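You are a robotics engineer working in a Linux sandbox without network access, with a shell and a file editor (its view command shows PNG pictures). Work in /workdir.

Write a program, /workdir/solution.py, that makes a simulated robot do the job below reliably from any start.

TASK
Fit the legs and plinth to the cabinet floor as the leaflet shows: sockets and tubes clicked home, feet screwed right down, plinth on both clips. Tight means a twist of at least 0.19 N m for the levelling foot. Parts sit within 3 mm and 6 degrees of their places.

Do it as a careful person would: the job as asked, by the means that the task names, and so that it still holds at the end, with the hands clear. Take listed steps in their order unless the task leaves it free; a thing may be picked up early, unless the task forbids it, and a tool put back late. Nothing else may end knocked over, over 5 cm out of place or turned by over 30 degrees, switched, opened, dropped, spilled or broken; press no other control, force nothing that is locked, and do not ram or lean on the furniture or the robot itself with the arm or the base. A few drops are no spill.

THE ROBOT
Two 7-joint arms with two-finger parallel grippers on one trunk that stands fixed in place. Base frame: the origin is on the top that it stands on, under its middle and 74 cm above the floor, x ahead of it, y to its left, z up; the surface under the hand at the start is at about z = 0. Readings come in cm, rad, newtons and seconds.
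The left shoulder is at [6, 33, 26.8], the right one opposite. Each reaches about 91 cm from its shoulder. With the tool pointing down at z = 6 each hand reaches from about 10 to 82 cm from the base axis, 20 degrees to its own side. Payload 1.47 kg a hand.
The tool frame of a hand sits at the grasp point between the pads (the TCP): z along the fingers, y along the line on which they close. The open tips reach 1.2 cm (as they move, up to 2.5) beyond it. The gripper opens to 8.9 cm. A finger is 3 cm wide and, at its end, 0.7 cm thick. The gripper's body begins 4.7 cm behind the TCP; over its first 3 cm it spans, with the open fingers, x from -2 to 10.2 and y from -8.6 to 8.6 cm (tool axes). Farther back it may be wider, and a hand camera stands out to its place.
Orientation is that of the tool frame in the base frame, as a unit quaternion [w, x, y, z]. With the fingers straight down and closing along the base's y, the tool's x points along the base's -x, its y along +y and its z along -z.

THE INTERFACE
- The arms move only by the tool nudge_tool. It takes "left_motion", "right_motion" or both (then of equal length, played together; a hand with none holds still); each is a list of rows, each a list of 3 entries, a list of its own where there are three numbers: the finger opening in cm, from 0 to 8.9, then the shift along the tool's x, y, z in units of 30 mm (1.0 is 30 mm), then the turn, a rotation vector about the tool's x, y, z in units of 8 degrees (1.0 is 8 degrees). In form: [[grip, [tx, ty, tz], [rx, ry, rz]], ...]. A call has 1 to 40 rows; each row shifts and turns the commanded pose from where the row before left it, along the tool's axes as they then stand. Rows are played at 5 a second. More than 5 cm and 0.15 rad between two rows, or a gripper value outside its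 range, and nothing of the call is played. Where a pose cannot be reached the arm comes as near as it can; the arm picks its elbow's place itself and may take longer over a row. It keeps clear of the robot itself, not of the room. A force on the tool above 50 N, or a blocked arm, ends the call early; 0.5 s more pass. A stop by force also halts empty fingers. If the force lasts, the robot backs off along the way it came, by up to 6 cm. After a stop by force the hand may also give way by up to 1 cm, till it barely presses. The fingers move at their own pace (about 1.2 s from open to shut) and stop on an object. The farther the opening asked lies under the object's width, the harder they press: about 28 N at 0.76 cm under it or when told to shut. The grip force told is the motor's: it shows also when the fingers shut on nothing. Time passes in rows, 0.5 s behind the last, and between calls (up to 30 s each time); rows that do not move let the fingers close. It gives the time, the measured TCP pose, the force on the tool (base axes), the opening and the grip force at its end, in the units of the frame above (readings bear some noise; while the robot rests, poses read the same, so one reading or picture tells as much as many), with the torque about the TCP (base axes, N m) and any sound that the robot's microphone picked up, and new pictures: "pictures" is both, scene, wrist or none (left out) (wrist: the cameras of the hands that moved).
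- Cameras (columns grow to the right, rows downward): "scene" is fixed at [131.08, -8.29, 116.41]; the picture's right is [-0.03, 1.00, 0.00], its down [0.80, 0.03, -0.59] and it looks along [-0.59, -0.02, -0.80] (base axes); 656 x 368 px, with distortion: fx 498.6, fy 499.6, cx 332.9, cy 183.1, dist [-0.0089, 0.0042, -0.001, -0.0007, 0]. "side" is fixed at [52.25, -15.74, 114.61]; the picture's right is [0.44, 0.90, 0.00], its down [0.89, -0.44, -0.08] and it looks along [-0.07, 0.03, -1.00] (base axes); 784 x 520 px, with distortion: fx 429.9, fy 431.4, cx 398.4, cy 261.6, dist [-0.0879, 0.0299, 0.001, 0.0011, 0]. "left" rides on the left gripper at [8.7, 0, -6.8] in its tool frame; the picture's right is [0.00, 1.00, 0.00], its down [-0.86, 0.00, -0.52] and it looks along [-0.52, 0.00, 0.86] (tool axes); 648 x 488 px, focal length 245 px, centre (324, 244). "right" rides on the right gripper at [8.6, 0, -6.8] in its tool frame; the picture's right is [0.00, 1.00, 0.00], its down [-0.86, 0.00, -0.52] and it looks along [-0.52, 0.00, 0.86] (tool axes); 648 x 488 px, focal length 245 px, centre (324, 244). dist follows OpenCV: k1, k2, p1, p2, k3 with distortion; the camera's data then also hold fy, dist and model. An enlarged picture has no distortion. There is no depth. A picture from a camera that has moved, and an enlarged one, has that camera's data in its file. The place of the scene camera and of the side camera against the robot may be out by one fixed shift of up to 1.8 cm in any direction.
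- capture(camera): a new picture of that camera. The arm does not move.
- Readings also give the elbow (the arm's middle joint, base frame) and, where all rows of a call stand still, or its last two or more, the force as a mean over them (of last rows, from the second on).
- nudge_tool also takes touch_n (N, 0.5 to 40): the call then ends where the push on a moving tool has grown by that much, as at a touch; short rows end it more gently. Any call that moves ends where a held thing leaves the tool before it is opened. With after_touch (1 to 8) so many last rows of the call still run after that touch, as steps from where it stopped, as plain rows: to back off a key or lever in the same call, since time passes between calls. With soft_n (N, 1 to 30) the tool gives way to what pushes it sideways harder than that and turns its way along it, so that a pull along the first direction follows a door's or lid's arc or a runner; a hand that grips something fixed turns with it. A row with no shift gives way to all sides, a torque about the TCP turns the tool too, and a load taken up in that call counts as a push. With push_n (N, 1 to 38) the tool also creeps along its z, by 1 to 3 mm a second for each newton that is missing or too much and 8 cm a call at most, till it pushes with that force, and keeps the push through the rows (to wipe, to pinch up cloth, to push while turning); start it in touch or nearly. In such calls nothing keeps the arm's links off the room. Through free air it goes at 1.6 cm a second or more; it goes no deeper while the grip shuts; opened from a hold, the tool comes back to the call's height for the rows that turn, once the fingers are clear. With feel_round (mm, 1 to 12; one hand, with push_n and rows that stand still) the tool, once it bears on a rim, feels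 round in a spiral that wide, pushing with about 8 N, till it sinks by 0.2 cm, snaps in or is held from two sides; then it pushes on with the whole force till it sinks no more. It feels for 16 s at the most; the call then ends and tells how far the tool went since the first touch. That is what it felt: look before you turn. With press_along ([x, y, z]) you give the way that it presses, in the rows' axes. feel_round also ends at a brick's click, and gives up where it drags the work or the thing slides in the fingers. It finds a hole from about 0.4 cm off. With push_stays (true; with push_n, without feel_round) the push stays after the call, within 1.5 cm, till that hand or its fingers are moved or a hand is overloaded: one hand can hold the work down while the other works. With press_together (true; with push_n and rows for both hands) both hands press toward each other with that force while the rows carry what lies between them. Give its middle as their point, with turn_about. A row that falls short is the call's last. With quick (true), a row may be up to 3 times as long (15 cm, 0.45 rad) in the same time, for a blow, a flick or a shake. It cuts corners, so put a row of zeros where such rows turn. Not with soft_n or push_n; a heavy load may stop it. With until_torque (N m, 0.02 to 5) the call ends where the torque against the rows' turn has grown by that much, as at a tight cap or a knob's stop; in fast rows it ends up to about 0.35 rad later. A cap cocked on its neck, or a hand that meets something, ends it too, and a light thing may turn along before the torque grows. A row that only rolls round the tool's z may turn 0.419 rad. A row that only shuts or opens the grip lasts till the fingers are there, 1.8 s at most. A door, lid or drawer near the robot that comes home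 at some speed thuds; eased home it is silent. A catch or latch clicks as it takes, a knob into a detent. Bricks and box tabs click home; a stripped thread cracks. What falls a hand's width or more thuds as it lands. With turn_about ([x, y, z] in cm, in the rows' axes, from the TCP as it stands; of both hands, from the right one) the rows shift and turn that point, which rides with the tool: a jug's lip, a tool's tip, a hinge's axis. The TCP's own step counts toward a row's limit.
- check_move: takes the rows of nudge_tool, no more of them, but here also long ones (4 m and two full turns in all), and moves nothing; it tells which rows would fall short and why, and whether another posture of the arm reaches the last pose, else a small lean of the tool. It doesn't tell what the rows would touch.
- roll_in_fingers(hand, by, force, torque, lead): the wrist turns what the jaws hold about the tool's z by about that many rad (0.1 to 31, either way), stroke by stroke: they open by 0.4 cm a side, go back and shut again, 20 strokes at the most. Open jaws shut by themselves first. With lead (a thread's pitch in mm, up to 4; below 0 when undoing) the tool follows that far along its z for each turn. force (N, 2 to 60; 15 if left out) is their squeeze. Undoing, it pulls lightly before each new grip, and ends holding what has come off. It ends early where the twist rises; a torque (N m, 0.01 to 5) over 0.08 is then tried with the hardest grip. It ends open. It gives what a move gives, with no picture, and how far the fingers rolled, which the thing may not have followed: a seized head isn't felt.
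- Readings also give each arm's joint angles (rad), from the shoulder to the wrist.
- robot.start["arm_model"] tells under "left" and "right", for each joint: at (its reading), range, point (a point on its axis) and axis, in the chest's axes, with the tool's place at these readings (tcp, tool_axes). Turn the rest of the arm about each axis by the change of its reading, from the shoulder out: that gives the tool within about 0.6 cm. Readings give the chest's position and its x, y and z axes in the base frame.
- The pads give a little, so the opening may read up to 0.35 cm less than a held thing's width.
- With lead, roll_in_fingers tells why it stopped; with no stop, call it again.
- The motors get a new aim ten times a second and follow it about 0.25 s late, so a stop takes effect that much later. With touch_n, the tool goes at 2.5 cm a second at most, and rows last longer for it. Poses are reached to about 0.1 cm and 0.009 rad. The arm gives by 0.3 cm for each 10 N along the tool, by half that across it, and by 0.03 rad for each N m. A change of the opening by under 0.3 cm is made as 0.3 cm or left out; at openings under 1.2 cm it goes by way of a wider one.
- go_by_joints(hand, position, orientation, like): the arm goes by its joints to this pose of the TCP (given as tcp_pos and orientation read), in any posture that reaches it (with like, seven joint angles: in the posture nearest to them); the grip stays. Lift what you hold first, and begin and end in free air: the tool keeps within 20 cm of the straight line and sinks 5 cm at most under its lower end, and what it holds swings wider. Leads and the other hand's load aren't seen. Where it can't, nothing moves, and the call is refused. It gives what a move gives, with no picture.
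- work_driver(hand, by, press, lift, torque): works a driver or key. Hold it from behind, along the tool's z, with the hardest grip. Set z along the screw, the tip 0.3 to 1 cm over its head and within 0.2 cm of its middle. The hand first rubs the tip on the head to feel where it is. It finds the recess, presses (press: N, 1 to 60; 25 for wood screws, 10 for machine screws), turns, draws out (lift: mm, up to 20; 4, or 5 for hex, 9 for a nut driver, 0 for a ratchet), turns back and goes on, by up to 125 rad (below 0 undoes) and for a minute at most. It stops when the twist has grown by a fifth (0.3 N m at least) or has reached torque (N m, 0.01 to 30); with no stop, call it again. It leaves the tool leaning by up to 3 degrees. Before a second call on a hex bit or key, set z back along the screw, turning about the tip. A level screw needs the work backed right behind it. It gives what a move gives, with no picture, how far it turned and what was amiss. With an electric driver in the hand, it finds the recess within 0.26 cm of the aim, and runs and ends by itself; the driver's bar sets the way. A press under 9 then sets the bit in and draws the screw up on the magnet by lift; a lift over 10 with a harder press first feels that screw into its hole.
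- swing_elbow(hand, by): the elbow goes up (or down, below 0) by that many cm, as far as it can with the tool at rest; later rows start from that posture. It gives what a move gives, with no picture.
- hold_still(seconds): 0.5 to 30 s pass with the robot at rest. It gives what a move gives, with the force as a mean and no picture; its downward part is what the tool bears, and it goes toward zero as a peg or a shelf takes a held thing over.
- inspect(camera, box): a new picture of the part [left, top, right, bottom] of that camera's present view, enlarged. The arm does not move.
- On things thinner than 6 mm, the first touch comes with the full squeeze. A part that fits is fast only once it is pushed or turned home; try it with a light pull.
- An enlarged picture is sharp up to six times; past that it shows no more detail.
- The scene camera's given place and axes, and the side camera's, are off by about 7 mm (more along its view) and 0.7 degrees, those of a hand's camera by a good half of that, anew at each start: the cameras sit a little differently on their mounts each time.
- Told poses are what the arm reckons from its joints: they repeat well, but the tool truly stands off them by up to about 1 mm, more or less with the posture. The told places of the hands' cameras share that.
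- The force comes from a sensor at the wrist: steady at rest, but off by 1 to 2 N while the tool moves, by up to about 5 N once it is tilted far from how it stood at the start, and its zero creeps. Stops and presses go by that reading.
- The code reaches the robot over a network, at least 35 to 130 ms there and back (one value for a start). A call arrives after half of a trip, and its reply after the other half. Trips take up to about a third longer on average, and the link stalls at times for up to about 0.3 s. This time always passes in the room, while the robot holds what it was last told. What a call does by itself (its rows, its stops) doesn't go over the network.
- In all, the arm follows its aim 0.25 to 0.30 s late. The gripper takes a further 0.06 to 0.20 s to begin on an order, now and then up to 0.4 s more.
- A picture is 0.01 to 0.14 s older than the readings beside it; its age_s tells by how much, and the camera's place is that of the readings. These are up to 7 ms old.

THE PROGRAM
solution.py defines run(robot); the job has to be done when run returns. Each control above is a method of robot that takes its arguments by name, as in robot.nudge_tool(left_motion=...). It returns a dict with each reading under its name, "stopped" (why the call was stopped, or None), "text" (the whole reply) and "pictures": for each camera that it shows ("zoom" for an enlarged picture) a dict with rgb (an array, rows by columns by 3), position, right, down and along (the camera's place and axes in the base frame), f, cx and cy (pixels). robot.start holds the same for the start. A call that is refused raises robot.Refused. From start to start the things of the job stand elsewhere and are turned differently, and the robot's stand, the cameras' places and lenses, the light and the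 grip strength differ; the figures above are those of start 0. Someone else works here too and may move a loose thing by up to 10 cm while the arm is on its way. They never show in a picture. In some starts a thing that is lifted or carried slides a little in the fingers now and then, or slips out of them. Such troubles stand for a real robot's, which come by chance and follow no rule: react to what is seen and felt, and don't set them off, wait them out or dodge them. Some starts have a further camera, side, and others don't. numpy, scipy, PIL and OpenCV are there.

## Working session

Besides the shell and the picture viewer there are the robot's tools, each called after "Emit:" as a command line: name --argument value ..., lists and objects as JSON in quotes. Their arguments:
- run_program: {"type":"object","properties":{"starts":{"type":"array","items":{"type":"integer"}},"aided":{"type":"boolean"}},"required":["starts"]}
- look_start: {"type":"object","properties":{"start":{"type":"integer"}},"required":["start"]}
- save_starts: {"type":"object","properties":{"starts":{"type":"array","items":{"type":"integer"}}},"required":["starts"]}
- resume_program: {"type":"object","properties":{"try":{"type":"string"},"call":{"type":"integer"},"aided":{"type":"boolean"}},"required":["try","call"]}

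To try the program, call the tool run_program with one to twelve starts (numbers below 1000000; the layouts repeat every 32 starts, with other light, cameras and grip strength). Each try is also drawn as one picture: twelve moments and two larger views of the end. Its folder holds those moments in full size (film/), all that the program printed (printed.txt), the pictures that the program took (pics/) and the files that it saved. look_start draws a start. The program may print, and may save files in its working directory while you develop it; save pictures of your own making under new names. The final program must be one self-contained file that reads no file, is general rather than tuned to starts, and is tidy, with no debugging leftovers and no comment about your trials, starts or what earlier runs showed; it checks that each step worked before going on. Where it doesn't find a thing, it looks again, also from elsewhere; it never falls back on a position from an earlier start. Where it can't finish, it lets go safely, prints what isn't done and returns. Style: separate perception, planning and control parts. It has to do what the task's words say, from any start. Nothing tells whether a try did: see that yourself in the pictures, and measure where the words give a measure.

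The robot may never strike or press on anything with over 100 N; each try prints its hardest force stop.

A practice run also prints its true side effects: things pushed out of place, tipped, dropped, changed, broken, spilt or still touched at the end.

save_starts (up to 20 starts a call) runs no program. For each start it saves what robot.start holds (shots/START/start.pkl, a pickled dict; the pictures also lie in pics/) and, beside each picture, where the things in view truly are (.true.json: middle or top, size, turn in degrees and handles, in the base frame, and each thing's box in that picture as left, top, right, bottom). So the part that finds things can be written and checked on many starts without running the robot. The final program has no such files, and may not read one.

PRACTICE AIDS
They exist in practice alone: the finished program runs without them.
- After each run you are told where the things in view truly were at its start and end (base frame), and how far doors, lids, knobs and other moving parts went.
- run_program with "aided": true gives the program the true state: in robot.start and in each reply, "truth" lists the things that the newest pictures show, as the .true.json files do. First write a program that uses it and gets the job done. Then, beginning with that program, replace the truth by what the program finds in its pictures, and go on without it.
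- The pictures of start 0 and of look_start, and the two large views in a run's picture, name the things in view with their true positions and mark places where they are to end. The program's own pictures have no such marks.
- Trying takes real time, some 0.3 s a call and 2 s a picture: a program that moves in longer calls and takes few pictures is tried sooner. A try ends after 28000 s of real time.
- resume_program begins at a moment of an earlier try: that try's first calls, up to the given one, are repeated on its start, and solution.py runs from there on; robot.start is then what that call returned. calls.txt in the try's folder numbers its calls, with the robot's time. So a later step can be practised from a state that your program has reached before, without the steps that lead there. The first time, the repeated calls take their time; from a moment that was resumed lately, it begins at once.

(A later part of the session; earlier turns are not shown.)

Emit:
run_program --starts '[0,4,13]' --aided true

```text
start 0: the program crashed; ended at 614 s after 358 calls; force stops 0; side effects: none; picture: runs/016_start0/film.png
truly, at the start (base frame, cm): plinth clip middle [31.6, 12.2, 1.9], turned 56.0 degrees; plinth clip middle [6.9, 20.8, 1.9], turned 22.0 degrees; plinth board middle [69.3, -40.3, 7.5], turned 45.0 degrees; leg socket middle [25.5, 8.0, 2.1], turned 120.0 degrees; leg tube middle [62.4, -15.9, 1.5], turned -58.0 degrees; levelling foot middle [55.1, -37.9, 2.5], turned -31.0 degrees; leg socket middle [22.2, 16.4, 2.1], turned 148.0 degrees; leg tube middle [78.2, -23.3, 1.5], turned 26.0 degrees; levelling foot middle [43.2, -41.1, 2.5], turned -39.0 degrees; leg socket middle [15.4, -4.1, 2.1], turned -165.0 degrees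; leg tube middle [60.2, -22.5, 1.5], turned -3.0 degrees; levelling foot middle [33.4, -39.0, 2.5], turned -162.0 degrees; leg socket middle [10.0, 8.7, 2.1], turned -42.0 degrees; leg tube middle [67.9, -29.9, 1.5], turned 29.0 degrees; levelling foot middle [80.7, -41.4, 2.5], turned -132.0 degrees; cabinet floor panel middle [40.4, -11.2, 0.9], turned 135.0 degrees
truly, at the end (base frame, cm): plinth clip middle [42.2, -23.3, 6.9], turned 133.0 degrees; plinth clip middle [28.0, -9.3, 6.9], turned 132.0 degrees; plinth board middle [69.3, -40.3, 7.5], turned 45.0 degrees; leg socket middle [39.7, 2.3, 3.0], turned 135.0 degrees; leg tube middle [53.8, -11.9, 7.6], turned -145.0 degrees; levelling foot middle [39.7, 2.3, 13.9], turned -23.0 degrees; leg socket middle [53.8, -11.9, 3.0], turned 135.0 degrees; leg tube middle [29.0, -8.3, 7.6], turned -19.0 degrees; levelling foot middle [43.2, -41.1, 2.5], turned -39.0 degrees; leg socket middle [43.2, -22.4, 3.0], turned 135.0 degrees; leg tube middle [43.2, -22.4, 7.6], turned 45.0 degrees; levelling foot middle [33.4, -39.0, 2.5], turned -162.0 degrees; leg socket middle [29.0, -8.3, 3.0], turned -45.0 degrees; leg tube middle [39.7, 2.3, 7.6], turned 105.0 degrees; levelling foot middle [80.7, -41.4, 2.5], turned -132.0 degrees; cabinet floor panel middle [40.4, -11.1, 0.9], turned 135.0 degrees
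Traceback (most recent call last):
  File "solution.py", line 1690, in run
    fitter.work()
    ~~~~~~~~~~~^^
  File "solution.py", line 1678, in work
    self.fit(*step)
    ~~~~~~~~^^^^^^^
  File "solution.py", line 1641, in fit
    self.bring(shape, station)
    ~~~~~~~~~~^^^^^^^^^^^^^^^^
  File "solution.py", line 1575, in bring
    arm = self.take(thing, transfer)
  File "solution.py", line 1429, in take
    arm.set_gap(transfer.opening)
    ~~~~~~~~~~~^^^^^^^^^^^^^^^^^^
  File "solution.py", line 1202, in set_gap
    detour = [[gap - 0.7 * np.sign(gap - 5), STILL, STILL]] * (abs(gap - self.asked_gap) < 0.35)
             ~~~~~~~~~~~~~~~~~~~~~~~~~~~~~~~~~~~~~~~~~~~~~~~^~~~~~~~~~~~~~~~~~~~~~~~~~~~~~~~~~~~
TypeError: can't multiply sequence by non-int of type 'numpy.bool'

start 4: the program crashed; ended at 681 s after 424 calls; force stops 1, the hardest at 50 N; side effects: none; picture: runs/016_start4/film.png
truly, at the start (base frame, cm): plinth clip middle [36.5, 17.9, 1.9], turned 53.0 degrees; plinth clip middle [26.4, 24.2, 1.9], turned 19.0 degrees; plinth board middle [76.3, -33.2, 7.5], turned 45.0 degrees; leg socket middle [30.3, 10.9, 2.1], turned 37.0 degrees; leg tube middle [72.1, -6.2, 1.5], turned 50.0 degrees; levelling foot middle [63.1, -23.2, 2.5], turned 145.0 degrees; leg socket middle [10.2, 14.1, 2.1], turned -124.0 degrees; leg tube middle [84.1, -18.3, 1.5], turned 48.0 degrees; levelling foot middle [55.0, -41.1, 2.5], turned 44.0 degrees; leg socket middle [25.2, 5.8, 2.1], turned -145.0 degrees; leg tube middle [66.4, -16.3, 1.5], turned -92.0 degrees; levelling foot middle [51.6, -31.8, 2.5], turned 158.0 degrees; leg socket middle [15.9, -8.4, 2.1], turned -132.0 degrees; leg tube middle [72.3, -23.5, 1.5], turned -136.0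 degrees; levelling foot middle [65.7, -34.2, 2.5], turned 113.0 degrees; cabinet floor panel middle [47.5, -4.1, 0.9], turned 135.0 degrees
truly, at the end (base frame, cm): plinth clip middle [49.3, -16.3, 6.9], turned 135.0 degrees; plinth clip middle [35.2, -2.1, 6.9], turned 134.0 degrees; plinth board middle [76.3, -33.2, 7.5], turned 45.0 degrees; leg socket middle [60.9, -4.8, 3.0], turned 45.0 degrees; leg tube middle [46.9, 9.4, 7.6], turned 149.0 degrees; levelling foot middle [46.9, 9.4, 13.9], turned 156.0 degrees; leg socket middle [36.2, -1.2, 3.0], turned -135.0 degrees; leg tube middle [50.3, -15.4, 7.6], turned -130.0 degrees; levelling foot middle [55.0, -41.1, 2.5], turned 44.0 degrees; leg socket middle [50.3, -15.4, 3.0], turned 135.0 degrees; leg tube middle [36.2, -1.2, 7.6], turned -49.0 degrees; levelling foot middle [51.6, -31.8, 2.5], turned 158.0 degrees; leg socket middle [46.9, 9.4, 3.0], turned -135.0 degrees; leg tube middle [60.9, -4.8, 7.6], turned -50.0 degrees; levelling foot middle [65.7, -34.2, 2.5], turned 113.0 degrees; cabinet floor panel middle [47.5, -4.0, 0.9], turned 135.0 degrees
Trying again: a socket is not where it was.
Trying again: the tube has left the fingers.
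Trying again: the clip has left the fingers.
Traceback (most recent call last):
  File "solution.py", line 1690, in run
    fitter.work()
    ~~~~~~~~~~~^^
  File "solution.py", line 1678, in work
    self.fit(*step)
    ~~~~~~~~^^^^^^^
  File "solution.py", line 1641, in fit
    self.bring(shape, station)
    ~~~~~~~~~~^^^^^^^^^^^^^^^^
  File "solution.py", line 1575, in bring
    arm = self.take(thing, transfer)
  File "solution.py", line 1429, in take
    arm.set_gap(transfer.opening)
    ~~~~~~~~~~~^^^^^^^^^^^^^^^^^^
  File "solution.py", line 1202, in set_gap
    detour = [[gap - 0.7 * np.sign(gap - 5), STILL, STILL]] * (abs(gap - self.asked_gap) < 0.35)
             ~~~~~~~~~~~~~~~~~~~~~~~~~~~~~~~~~~~~~~~~~~~~~~~^~~~~~~~~~~~~~~~~~~~~~~~~~~~~~~~~~~~
TypeError: can't multiply sequence by non-int of type 'numpy.bool'

start 13: the program ran to its end; ended at 183 s after 133 calls; force stops 0; side effects: none; picture: runs/016_start13/film.png
truly, at the start (base frame, cm): plinth clip middle [31.2, 12.6, 1.9], turned 46.0 degrees; plinth clip middle [23.0, 26.5, 1.9], turned 34.0 degrees; plinth board middle [69.3, -40.3, 7.5], turned 45.0 degrees; leg socket middle [24.3, 8.3, 2.1], turned 16.0 degrees; leg tube middle [66.7, -20.8, 1.5], turned 68.0 degrees; levelling foot middle [63.1, -55.3, 2.5], turned 45.0 degrees; leg socket middle [18.2, 20.9, 2.1], turned 133.0 degrees; leg tube middle [73.2, -24.8, 1.5], turned 5.0 degrees; levelling foot middle [55.2, -35.0, 2.5], turned 112.0 degrees; leg socket middle [15.6, -2.0, 2.1], turned 26.0 degrees; leg tube middle [61.1, -24.0, 1.5], turned 86.0 degrees; levelling foot middle [33.8, -31.0, 2.5], turned -146.0 degrees; leg socket middle [11.9, 9.4, 2.1], turned 38.0 degrees; leg tube middle [69.7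, -30.8, 1.5], turned 14.0 degrees; levelling foot middle [40.1, -44.8, 2.5], turned -67.0 degrees; cabinet floor panel middle [40.4, -11.2, 0.9], turned 135.0 degrees
truly, at the end (base frame, cm): plinth clip middle [31.2, 12.6, 1.9], turned 46.0 degrees; plinth clip middle [23.0, 26.5, 1.9], turned 34.0 degrees; plinth board middle [69.3, -40.3, 7.5], turned 45.0 degrees; leg socket middle [53.8, -11.9, 3.0], turned -45.0 degrees; leg tube middle [66.7, -20.8, 1.5], turned 68.0 degrees; levelling foot middle [63.1, -55.3, 2.5], turned 45.0 degrees; leg socket middle [18.2, 20.9, 2.1], turned 133.0 degrees; leg tube middle [73.2, -24.8, 1.5], turned 5.0 degrees; levelling foot middle [55.2, -35.0, 2.5], turned 112.0 degrees; leg socket middle [43.2, -22.5, 3.0], turned -45.0 degrees; leg tube middle [61.1, -24.0, 1.5], turned 86.0 degrees; levelling foot middle [33.8, -31.0, 2.5], turned -146.0 degrees; leg socket middle [11.9, 9.4, 2.1], turned 38.0 degrees; leg tube middle [69.7, -30.8, 1.5], turned 14.0 degrees; levelling foot middle [40.1, -44.8, 2.5], turned -67.0 degrees; cabinet leaflet middle [27.6, -58.0, 13.3], turned 145.0 degrees
Trying again: the robot refused go_by_joints: it found no way there; nothing moved.
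Trying again: the robot refused go_by_joints: it found no way there; nothing moved.
Trying again: the robot refused go_by_joints: it found no way there; nothing moved.
Trying again: the robot refused go_by_joints: it found no way there; nothing moved.
Trying again: the robot refused go_by_joints: it found no way there; nothing moved.
Giving up: the robot refused go_by_joints: it found no way there; nothing moved.
```

```bash
cd /workdir && ls && ls runs | tail -20 && wc -l src/*
```

```text
an0.py
build.py
dev.py
dims.py
ed.py
fake.py
lg.sh
mont.py
pics
runs
shots
show.py
solution.py
src
st.py
start0
t1.py
t2.py
tmp
009_start1
009_start13
010_start0
010_start1
010_start13
011_start0
011_start1
011_start13
012_start11
012_start14
012_start16
012_start4
012_start5
012_start6
013_start4
014_start4
015_start4
016_start0
016_start13
016_start4
    48 src/dbg.py
    36 src/e1.py
    38 src/e2.py
    24 src/e3.py
    31 src/e4.py
    39 src/e5.py
    47 src/e6.py
    34 src/kin0.py
    45 src/kin1.py
    53 src/lib0.py
   344 src/p1_base.py
   168 src/p2a.py
   134 src/p2b.py
   120 src/p2c.py
   171 src/p3a.py
   149 src/p3b.py
   150 src/p4a.py
   460 src/p4b.py
  2091 total
```

```bash
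cd /workdir && cat src/p1_base.py src/p2a.py
```

```text
"""Fit four legs and a plinth to a cabinet floor with a two-armed robot.

The file has four parts: the shapes of the things, perception, planning and control.
Lengths are in cm, angles in rad; a pose is a 4 x 4 matrix in the base frame.
"""
import itertools
from dataclasses import dataclass, field
from functools import cached_property, lru_cache

import cv2
import numpy as np
from scipy import ndimage
from scipy.optimize import least_squares
from scipy.sparse.csgraph import dijkstra
from scipy.spatial.transform import Rotation

# ======================================================================================
# Geometry and the shapes of the things
# ======================================================================================

X, Y, Z = np.eye(3)
HANDS = ("left", "right")
rad = np.radians


class Setback(Exception):
    """A step did not work out; the message says what was seen or felt."""


class Refusal(Setback):
    """The robot would not do what it was asked, and has not moved."""


def unit(v):
    return v / (np.linalg.norm(v, axis=-1, keepdims=True) + 1e-12)


def pose(position=(0, 0, 0), rotation=np.eye(3)):
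    position, rotation = np.asarray(position, float), np.asarray(rotation, float)
    T = np.zeros(np.broadcast_shapes(position.shape[:-1], rotation.shape[:-2]) + (4, 4))
    T[..., :3, :3], T[..., :3, 3], T[..., 3, 3] = rotation, position, 1
    return T


def turn(axis, angle):
    """The pose (or poses, for many angles) that turns about an axis through the origin."""
    angle = np.asarray(angle, float)[..., None, None]
    K = np.cross(np.eye(3), axis)
    return pose(rotation=np.eye(3) + np.sin(angle) * K + (1 - np.cos(angle)) * (K @ K))


def inverse(T):
    Rt = np.swapaxes(T[..., :3, :3], -1, -2)
    return pose(-(Rt @ T[..., :3, 3:])[..., 0], Rt)


def apply(T, points):
    points = np.asarray(points, float)
    if points.ndim == 1:
        return T[..., :3, :3] @ points + T[..., :3, 3]
    return points @ np.swapaxes(T[..., :3, :3], -1, -2) + T[..., None, :3, 3]


def raised(T, height):
    return pose(np.multiply.outer(height, Z)) @ T


def rotation_between(A, B):
    """The rotation vector from pose A to pose B, in A's axes."""
    return Rotation.from_matrix(A[:3, :3].T @ B[:3, :3]).as_rotvec()


def distance(A, B):
    return np.linalg.norm(A[..., :3, 3] - B[..., :3, 3], axis=-1)


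def lean(T):
    """The angle between a pose's z axis and the upright."""
    return np.arccos(np.clip(T[..., 2, 2], -1, 1))


def heading(T):
    return np.arctan2(T[..., 1, 0], T[..., 0, 0])


DOWN = turn(Y, np.pi)


def grid(xs, ys, zs):
    return np.stack(np.meshgrid(xs, ys, zs), axis=-1).reshape(-1, 3).astype(float)


def spaced(low, high, spacing):
    """The middles of equal steps from low to high, each at most `spacing` long."""
    count = int(abs(high - low) / spacing) + 1
    return low + (np.arange(count) + 0.5) * (high - low) / count


@dataclass(frozen=True)
class Prism:
    """An upright box or, if round, an upright cylinder, perhaps with a bore of the given radius."""
    x: tuple
    y: tuple
    z: tuple
    round: bool = False
    bore: float = 0.0
    chamfer: float = 0.0    # by how much the bore widens at its top
    taper: float = 0.0      # by how much the outside narrows at its bottom

    @cached_property
    def centre(self):
        return np.mean([self.x, self.y, self.z], axis=1)

    @cached_property
    def half(self):
        return np.ptp([self.x, self.y, self.z], axis=1) / 2

    @cached_property
    def vertices(self):
        if self.round:
            return np.vstack([self.rim(self.half[0] / 3)[0] + z * Z for z in self.z])
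        return grid(self.x, self.y, self.z)

    @lru_cache(maxsize=None)
    def rim(self, spacing, inset=0.0):
        """Points round the outline at z = 0, and the outline's direction at each."""
        half = np.maximum(self.half - inset, 0.01) * (1, 1, 0)
        if self.round:
            frames = turn(Z, spaced(0, 2 * np.pi, min(spacing / half[0], 2)))
            points, along = frames[:, :3, 0] * half[0], frames[:, :3, 1]
        else:
            sides = [(step * way + side * half * (1 - way), way) for way in (X, Y) for side in (-1, 1)
                     for step in spaced(-half @ way, half @ way, spacing)]
            points, along = np.swapaxes(sides, 0, 1)
        return points + self.centre * (1, 1, 0), along

    def surface(self, spacing, inset=0.0):
        """Points on the side walls, about `spacing` apart."""
        reach = max(self.half[2] - max(inset, 0), 0)
        heights = self.centre[2] + np.linspace(-reach, reach, int(2 * reach / spacing + 1.7))
        return np.vstack([self.rim(spacing, inset)[0] + z * Z for z in heights])

    def edges(self, eye, spacing):
        """Points on the edges as seen from the eye, hidden ones too, and their directions."""
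        (low, high), wall = self.z, self.half[0] - self.bore
        rims = [(0, low + self.taper), (0, high)] + [(self.taper, low)] * bool(self.taper)
        if self.bore:
            rims += [(wall, low), (wall, high - self.chamfer)] + [(wall - self.chamfer, high)] * bool(self.chamfer)
        lines = [(self.rim(spacing, inset)[0] + z * Z, self.rim(spacing, inset)[1]) for inset, z in rims]
        corners = grid(self.x, self.y, [0])
        if self.round:
            sight = (eye - self.centre) * (1, 1, 0)
            aside = np.arccos(min(self.half[0] / np.linalg.norm(sight), 1))
            corners = self.centre * (1, 1, 0) + apply(turn(Z, [-aside, aside]), unit(sight) * self.half[0])
        upright = (corners[:, None] + np.outer(spaced(*self.z, spacing), Z)).reshape(-1, 3)
        return [np.vstack(column) for column in zip(*lines, (upright, 0 * upright + Z))]

    def depth(self, points, hollow=False):
        """Signed distance of points from the surface; the bore counts only if `hollow`."""
        x, y, z = np.moveaxis(np.abs(points - self.centre), -1, 0)
        if self.round:
            radius = np.sqrt(x * x + y * y)
            side = radius - self.half[0]
            if self.taper:
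                side += np.clip(self.z[0] + self.taper - points[..., 2], 0, self.taper)
            if hollow and self.bore:
                widening = np.clip(points[..., 2] - self.z[1] + self.chamfer, 0, self.chamfer)
                side = np.maximum(side, self.bore + widening - radius)
        else:
            side = corner_distance(x - self.half[0], y - self.half[1])
        return corner_distance(side, z - self.half[2])


def corner_distance(a, b):
    return np.where((a > 0) & (b > 0), np.sqrt(a * a + b * b), np.maximum(a, b))


def cylinder(radius, low, high, at=(0, 0), **finish):
    return Prism(*((middle - radius, middle + radius) for middle in at), (low, high), True, **finish)


def block(length, width, low, high):
    return Prism((-length / 2, length / 2), (-width / 2, width / 2), (low, high))


@dataclass(frozen=True, eq=False)
class Shape:
    """A kind of thing. Its z axis is upright once it is fitted, with z = 0 at its lowest point."""
    name: str
    pieces: tuple
    colour: str = ""
    holds: tuple = ()       # pinches: (piece, height on the axis, distance from the fingertips)
    symmetry: int = 1       # equal turns about z; 0 for a round thing
    rests: tuple = (0,)     # the leans, about x and in degrees, in which it can lie
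    band: tuple = (0.3, 11)  # the heights at which it stands out from the table

    @cached_property
    def vertices(self):
        return np.vstack([p.vertices for p in self.pieces])

    @cached_property
    def centre(self):
        return (self.vertices.min(axis=0) + self.vertices.max(axis=0)) / 2

    @cached_property
    def reach(self):
        return np.linalg.norm(self.vertices - self.centre, axis=1).max()

    @cached_property
    def skin(self):
        corners = [p.vertices for p in self.pieces if not p.round]
        return np.vstack(corners + [p.surface(max(1.2, self.reach / 7)) for p in self.pieces])

    def depth(self, points, hollow=False):
        """Signed distance of points (in the shape's own frame) from its surface."""
        return np.min([piece.depth(points, hollow) for piece in self.pieces], axis=0)

    def lying(self, rest):
        """The pose in which it lies on the table with that lean, its middle over the origin."""
        T = turn(X, rad(rest)) @ pose(-self.centre)
        return raised(T, -apply(T, self.vertices)[:, 2].min())


@dataclass(eq=False)
class Thing:
    shape: Shape
    pose: np.ndarray

    @property
    def centre(self):
        return apply(self.pose, self.shape.centre)

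    def depth(self, points, hollow=False):
        return self.shape.depth(apply(inverse(self.pose), points), hollow)


PANEL_TOP = 1.8
STATIONS = np.array([(10, 6), (-10, 6), (10, -9), (-10, -9)], float)    # the first two face the plinth
PEGS = np.array([(1.4, 1.4), (-1.4, 1.4), (-1.4, -1.4), (1.4, -1.4)])
HOLES = np.c_[(STATIONS[:, None] + PEGS).reshape(-1, 2), np.full(16, PANEL_TOP)]
HOLE_RADIUS = 0.43
RACK_FLOOR = 0.4
PIN_OUT, EYE_OUT = 4.25, 1.89     # from the leg's axis to the clip's pin, and on to the plinth's middle

SOCKET = Shape("socket", (cylinder(2.04, 1.5, 4.1, bore=1.62, chamfer=0.18), block(4.95, 4.95, 0.95, 1.5),
                          *(cylinder(0.4, 0, 0.95, tuple(at)) for at in PEGS)),
               "dark", ((0, 3.1, 1.3), (0, 3.5, 0.9), (0, 3.7, 0.5)), 4, (0, 100, 180))
TUBE = Shape("tube", (cylinder(1.555, 0, 10.4, bore=1.21, chamfer=0.155, taper=0.14),),
             "dark", tuple((0, height, depth) for depth in (1.4, 0.6, 0.3, -0.2) for height in (6, 7.3, 8.6, 4.4, 3, 1.6)), 0, (0, 90))
CLIP = Shape("clip", (cylinder(2.07, 0, 1.57, bore=1.66), Prism((-0.58, 0.58), (1.9, 4.82), (0, 1.5)),
                      cylinder(0.4, 1.5, 3.45, (0, PIN_OUT))),
             "grey", ((0, 1.3, 0.55),), 1, (0, 160))
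FOOT = Shape("foot", (cylinder(2.79, 4.3, 4.9), cylinder(1.68, 1.54, 4.3), cylinder(1.12, 0, 1.54)),
             "dark", ((0, 4.6, 1.2), (0, 4.6, 0.6)), 0, (0, 68, 180))
PLINTH = Shape("plinth", (block(29.8, 1.6, 0, 14.2), *(cylinder(0.85, 5, 6, (x, -EYE_OUT), bore=0.47) for x in (-10, 10))),
               "white", ((0, 12.4, 1.8),), band=(13.2, 14.2))
SMALL = (SOCKET, TUBE, CLIP, FOOT)
RACK = Shape("rack", tuple(Prism((4.5 * side, 7.5 * side), (-2.4, 2.4), (0, 2.5)) for side in (-1, 1)))
PANEL = Shape("panel", (block(30, 27, 0, PANEL_TOP), block(33.4, 30.4, 0, 1.4)))
LEAFLET = Shape("leaflet", (Prism((-21, 21), (0, 1), (0, 30)), Prism((-20.6, 20.6), (1, 6), (12, 26))),
                "any", rests=(-30,), band=(0.3, 5))
MAST = Shape("mast", (cylinder(6.5, 0, 14), Prism((-30, 4), (-4.5, 4.5), (0, 110))))
BEHIND = Shape("things behind the mast", (Prism((-50, -5), (-25, 0), (0, 20)),))
COLUMN = Shape("column", (cylinder(6.6, 0, 18.5),))

HOLE_GROUP = Shape("holes", tuple(cylinder(HOLE_RADIUS, -0.01, 0, tuple(at)) for at in PEGS))

# In the panel's frame: the part of the table that is searched, and what lies beyond its far end.
BENCH = (-66, -26), (62, 62)
BEYOND = Shape("room", (Prism((-90, -62), (-70, 70), (0, 100)),))
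UNSEEN = Shape("unseen things", (Prism((30, 120), (-90, 90), (0, 27)),))


@dataclass(frozen=True)
class Seat:
    """Heights of a part's lowest point as it is fitted."""
    mouth: float    # where it begins to enter
    rest: float     # how far it sinks without force
    home: float

    @property
    def stroke(self):
        return self.mouth + 3 - self.rest


SEATS = {SOCKET: Seat(1.8, 1.0, 0.9), TUBE: Seat(5.0, 2.5, 2.4), CLIP: Seat(12.8, 5.3, 5.0),
         FOOT: Seat(12.8, 12.3, 11.4), PLINTH: Seat(3.8, 1.8, 1.8)}      # in the leaflet's order
THREAD_PITCH = 0.3
TIGHT = 0.28        # N m

FULL_OPEN = 8.9


def tip_reach(gap):
    """How far the fingertips reach beyond the TCP: the fingers swing on parallel links."""
    return np.sqrt(5.5 ** 2 - (3.55 - (FULL_OPEN - gap) / 2) ** 2) - 3.0


@lru_cache(maxsize=None)
def finger_pieces(gap):
    tip, pieces = tip_reach(gap), []
    for side in (-1, 1):
        face, pad, back = side * (gap / 2 + np.array([0, 0.7, 1.35]))
        pieces += [Prism((-1.5, 1.5), (face, pad), (tip - 4.1, tip)),
                   Prism((-0.8, 0.8), (pad, back), (tip - 4.3, tip - 0.85))]
    return pieces


def knuckle_balls(gap):
    tip = tip_reach(gap)
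    links = [(-0.7, 1.2, -4.7, 1.0), (0.7, 1.2, -4.7, 1.0), (0, 2.4, -6.1, 1.35), (0, 3.3, -7.8, 1.3)]
    return np.array([(x, side * (gap / 2 + y), tip + z, r) for side in (-1, 1) for x, y, z, r in links])


PALM = Prism((-2.5, 2.5), (-5.2, 5.2), (-9, -4.7))

# Balls (x, y, z, radius) that wrap the robot with some room to spare.
PALM_BALLS = np.array(
    [(x, y, -5.9, 1.3) for x in (-1.2, 1.2) for y in (-4.2, -2.1, 0, 2.1, 4.2)]
    + [(0, y, -8.2, 3.0) for y in (-2.8, 0, 2.8)]
    + [(0, -1.8, -12, 3.7), (0, 1.8, -12, 3.7), (0, 0, -16.5, 5.0), (-4, 0, -10, 2.8),
       (4.6, 0, -11.6, 1.8), (6.8, 0, -10, 1.8), (9.3, 0, -8, 2.9)])
UPPER_ARM_BALLS = np.array([(0, 0, 0, 6.5), (0, 7, 0, 5.4), (0, 7, 5, 5.4), (0, 7, 10, 5.4),
                            (0, 0, 11, 5), (0, 0, 16, 5), (0, 0, 21, 5.3)])
FOREARM_BALLS = np.array([(0, -6.5, 0, 5.8), (0, 2.5, 0, 5.8), (-7, -6.5, 4, 5.8),
                          (-7.75, 0, 6, 6), (-7.75, 0, 14, 5.6), (-7.75, 0, 22, 5.8), (-7.75, -5, 27, 4.5)])
WRIST_BALLS = np.array([(0, -5, 0, 5.8), (0, 3.5, 0, 5.8), (-7.6, 0, -3, 6), (-7.6, 0, 3, 5.3)])


def as_balls(points):
    return np.c_[points, np.zeros(len(points))]


@lru_cache(maxsize=None)
def hand_balls(gap):
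    points = np.vstack([(*p.vertices, *p.surface(1.3)) for p in finger_pieces(gap)])
    return np.vstack([as_balls(points), knuckle_balls(gap), PALM_BALLS])


def carry(T, balls):
    """Balls given in the frame T (or a stack of frames), in the base frame."""
    centres = apply(T, balls[:, :3])
    return np.concatenate([centres, np.broadcast_to(balls[:, 3:], centres.shape[:-1] + (1,))], axis=-1)



# ======================================================================================
# Perception
# ======================================================================================

@dataclass
class Camera:
    """What has been learnt about a hand's camera."""
    told: np.ndarray                                                # its told pose in the tool frame
    error: np.ndarray = field(default_factory=pose)                 # from the told pose to the true one
    white: np.ndarray = field(default_factory=lambda: np.full(3, 210.0))


class View:
    """A picture from a hand's camera, with the place it was taken from."""

    def __init__(self, picture, camera, gap, arms):
        self.rgb, self.focal = picture["rgb"].astype(np.float32), picture["f"]
        self.middle = np.array([picture["cx"], picture["cy"]]) - 0.5
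        self.told = pose(picture["position"], np.array([picture[k] for k in ("right", "down", "along")]).T)
        self.camera, self.gap, self.arms = camera, gap, arms
        self.size = np.array(self.rgb.shape[1::-1])
        self.is_wide = self.size[0] > 2 * self.focal

    @property
    def pose(self):
        return self.told @ self.camera.error

    def project(self, points):
        """Pixels and depths of points."""
        local = apply(inverse(self.pose), points)
        depth = np.maximum(local[..., 2], 0.5)
        return local[..., :2] / depth[..., None] * self.focal + self.middle, depth

    def on_level(self, pixels, height):
        """The points at the given height that these pixels show."""
        T = self.pose
        rays = np.c_[(pixels - self.middle) / self.focal, np.ones(len(pixels))] @ T[:3, :3].T
        return T[:3, 3] + rays * (height - T[2, 3]) / np.minimum(rays[:, 2:], -1e-3)

    def colour_at(self, points):
        colours = sample(self.rgb, self.project(points)[0][None], np.nan)[0]
        return np.nanmedian(colours, axis=0) if np.isfinite(colours).any() else np.full(3, np.nan)

    @cached_property
    def features(self):
        """Brightness, greenness and blueness, the last two freed of shade and colour cast."""
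        rgb = cv2.GaussianBlur(self.rgb, (0, 0), 0.7) / self.camera.white
        red, green, blue = np.moveaxis(np.log(cv2.GaussianBlur(rgb, (0, 0), 0.6) + 0.04), -1, 0)
        return np.dstack([rgb.mean(axis=2), green - (red + blue) / 2, blue - red]).astype(np.float32)

    @cached_property
    def likeness(self):
        """For each colour of thing, how much each pixel looks like it, from 0 to 1."""
        light, green, blue = np.moveaxis(self.features, -1, 0)
        thing = ramp(green, 0.14, 0.07)
        return {"any": thing, "dark": thing * ramp(light, 0.48, 0.38), "white": thing * ramp(light, 0.72, 0.9),
                "grey": thing * ramp(light, 0.25, 0.38) * ramp(blue, -0.12, -0.04)}

    @cached_property
    def open_sight(self):
        """1 at the pixels that the robot itself does not cover."""
        sight = np.ones(self.rgb.shape[:2], np.float32)
        tool = self.told @ inverse(self.camera.told)
        for piece in (*finger_pieces(self.gap), PALM):
            corners = piece.vertices + 0.15 * np.sign(piece.vertices - piece.centre)
            blank_hull(sight, self.project(apply(tool, corners))[0])
        balls = np.vstack([carry(tool, knuckle_balls(self.gap)), self.arms])
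        pixels, depths = self.project(balls[:, :3])
        for pixel, depth, radius in zip(pixels, depths, np.maximum(balls[:, 3], 1)):
            if depth > radius:
                cv2.circle(sight, tuple(pixel.astype(int).tolist()), int(1.15 * self.focal * radius / depth), 0, -1)
        return sight

    def shows(self, points):
        return sample(self.open_sight, self.project(points)[0][None])[0] > 0.99

    @cached_property
    def dots(self):
        """The pixels at the middles of hole-sized dark dots on a bright ground."""
        grey = cv2.GaussianBlur(self.rgb.mean(axis=2), (0, 0), 0.7)
        width = int(4 * HOLE_RADIUS * self.focal / self.pose[2, 3]) | 1
        ground = cv2.morphologyEx(grey, cv2.MORPH_CLOSE, np.ones((width, width)))
        ink = 1 - grey / (ground + 1)
        labels, found = ndimage.label((ink > 0.22) & (ground > 0.6 * np.percentile(grey, 99)))[0], []
        for number, box in enumerate(ndimage.find_objects(labels), 1):
            rows, columns = np.nonzero(labels[box] == number)
            if len(rows) > 4:
                spots = self.on_level(np.c_[columns + box[1].start, rows + box[0].start], PANEL_TOP)
                radii = 2 * np.sqrt(np.abs(np.linalg.eigvalsh(np.cov(spots[:, :2].T))))
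                if np.all(np.abs(radii / HOLE_RADIUS - 1.05) < 0.45) and radii[1] < 1.45 * radii[0]:
                    weights = np.minimum(ink[box][rows, columns], 0.4) - 0.22
                    found.append(self.project(np.average(spots, axis=0, weights=weights))[0])
        return np.reshape(found, (-1, 2))


def sample(image, pixels, outside=0.0):
    """Interpolated values of an image at a two-dimensional array of pixels."""
    return cv2.remap(image, pixels.astype(np.float32), None, cv2.INTER_LINEAR, borderValue=(outside,) * 4)


def ramp(values, zero, one):
    return np.clip((values - zero) / (one - zero), 0, 1)


def blank_hull(image, pixels):
    cv2.fillConvexPoly(image, cv2.convexHull(np.clip(np.round(pixels), -2e4, 2e4).astype(np.int32)), 0)


def match_holes(view, about=0.0):
    """The panel's pose from its pattern of holes, with the holes seen and their pixels; or None.

    The pattern is the same after half a turn: the heading nearer to `about` is taken.
    """
    spots, holes = view.on_level(view.dots, PANEL_TOP)[:, :2] @ (1, 1j), HOLES[:, :2] @ (1, 1j)
    first, second = (n.ravel() for n in np.indices((len(spots),) * 2))
    guesses = []
    for a, b in ((0, 14), (5, 11), (2, 12), (7, 9), (0, 5), (11, 14)):
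        spins = (spots[second] - spots[first]) / (holes[b] - holes[a])
        fit = (np.abs(np.abs(spins) - 1) < 0.08) & (np.cos(np.angle(spins) - about) >= 0)
        guesses += zip(spins[fit], spots[first[fit]] - spins[fit] * holes[a])
    if not guesses:
        return None
    misses = [np.abs((spin * holes + shift)[:, None] - spots) for spin, shift in guesses]
    best = np.argmin(np.minimum(np.min(misses, axis=2), 0.6).sum(axis=1))
    (spin, shift), seen = guesses[best], misses[best].min(axis=1) < 0.6
    panel = pose([shift.real, shift.imag, 0]) @ turn(Z, np.angle(spin))
    return (panel, HOLES[seen], view.dots[misses[best].argmin(axis=1)[seen]]) if seen.sum() >= 10 else None


def calibrate(camera, views, about):
    """Find the camera's true mount and its colours from views of the panel; gives the panel's pose."""
    matches = [(view, *match) for view in views if (match := match_holes(view, about))]
    if len(matches) < 4:
        raise Setback("the holes of the cabinet floor were seen from too few sides")

    def unpack(p):
        camera.error = pose(p[:3], Rotation.from_rotvec(p[3:6]).as_matrix())
        return matches[0][1] @ pose([p[6], p[7], 0]) @ turn(Z, p[8])

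    def misfit(p):
        panel = unpack(p)
        misses = [(view.on_level(pixels, PANEL_TOP) - apply(panel, holes))[:, :2].ravel() * min(view.focal / 600, 1)
                  for view, _, holes, pixels in matches]
        return np.concatenate(misses + [0.08 * p[:3], 6 * p[3:6]])

    result = least_squares(misfit, np.zeros(9), loss="soft_l1", f_scale=0.05)
    print("cal", len(matches), np.round(result.x[:3], 3), np.degrees(result.x[3:6]).round(2), np.sqrt(np.mean(result.fun ** 2)).round(4))  #DBG
    panel = unpack(result.x)
    if np.median(np.abs(result.fun)) > 0.08:
        raise Setback("the views of the cabinet floor disagree")
    middle = apply(panel, grid(np.linspace(-6, 6, 7), np.linspace(-8, 4, 7), [PANEL_TOP]))
    whites = sorted((view.colour_at(middle) for view, *_ in matches), key=np.max)
    tone = np.mean(whites[:len(whites) // 3], axis=0)       # the brightest ones may be washed out
    camera.white = tone / tone.mean() * np.median(whites)
    return panel


def face_plinth_side(panel, views):
    """Turn the panel's pose so that y points to the plinth's side, where the margin is wider."""
    margin = grid(np.linspace(-12, 12, 25), [12.0, 12.6], [PANEL_TOP])
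    flipped = panel @ pose([*2 * STATIONS.mean(axis=0), 0]) @ turn(Z, np.pi)

    def whiteness(T):
        return np.nanmedian([view.colour_at(apply(T, margin)).min() for view in views])

    return max(panel, flipped, key=whiteness)
```

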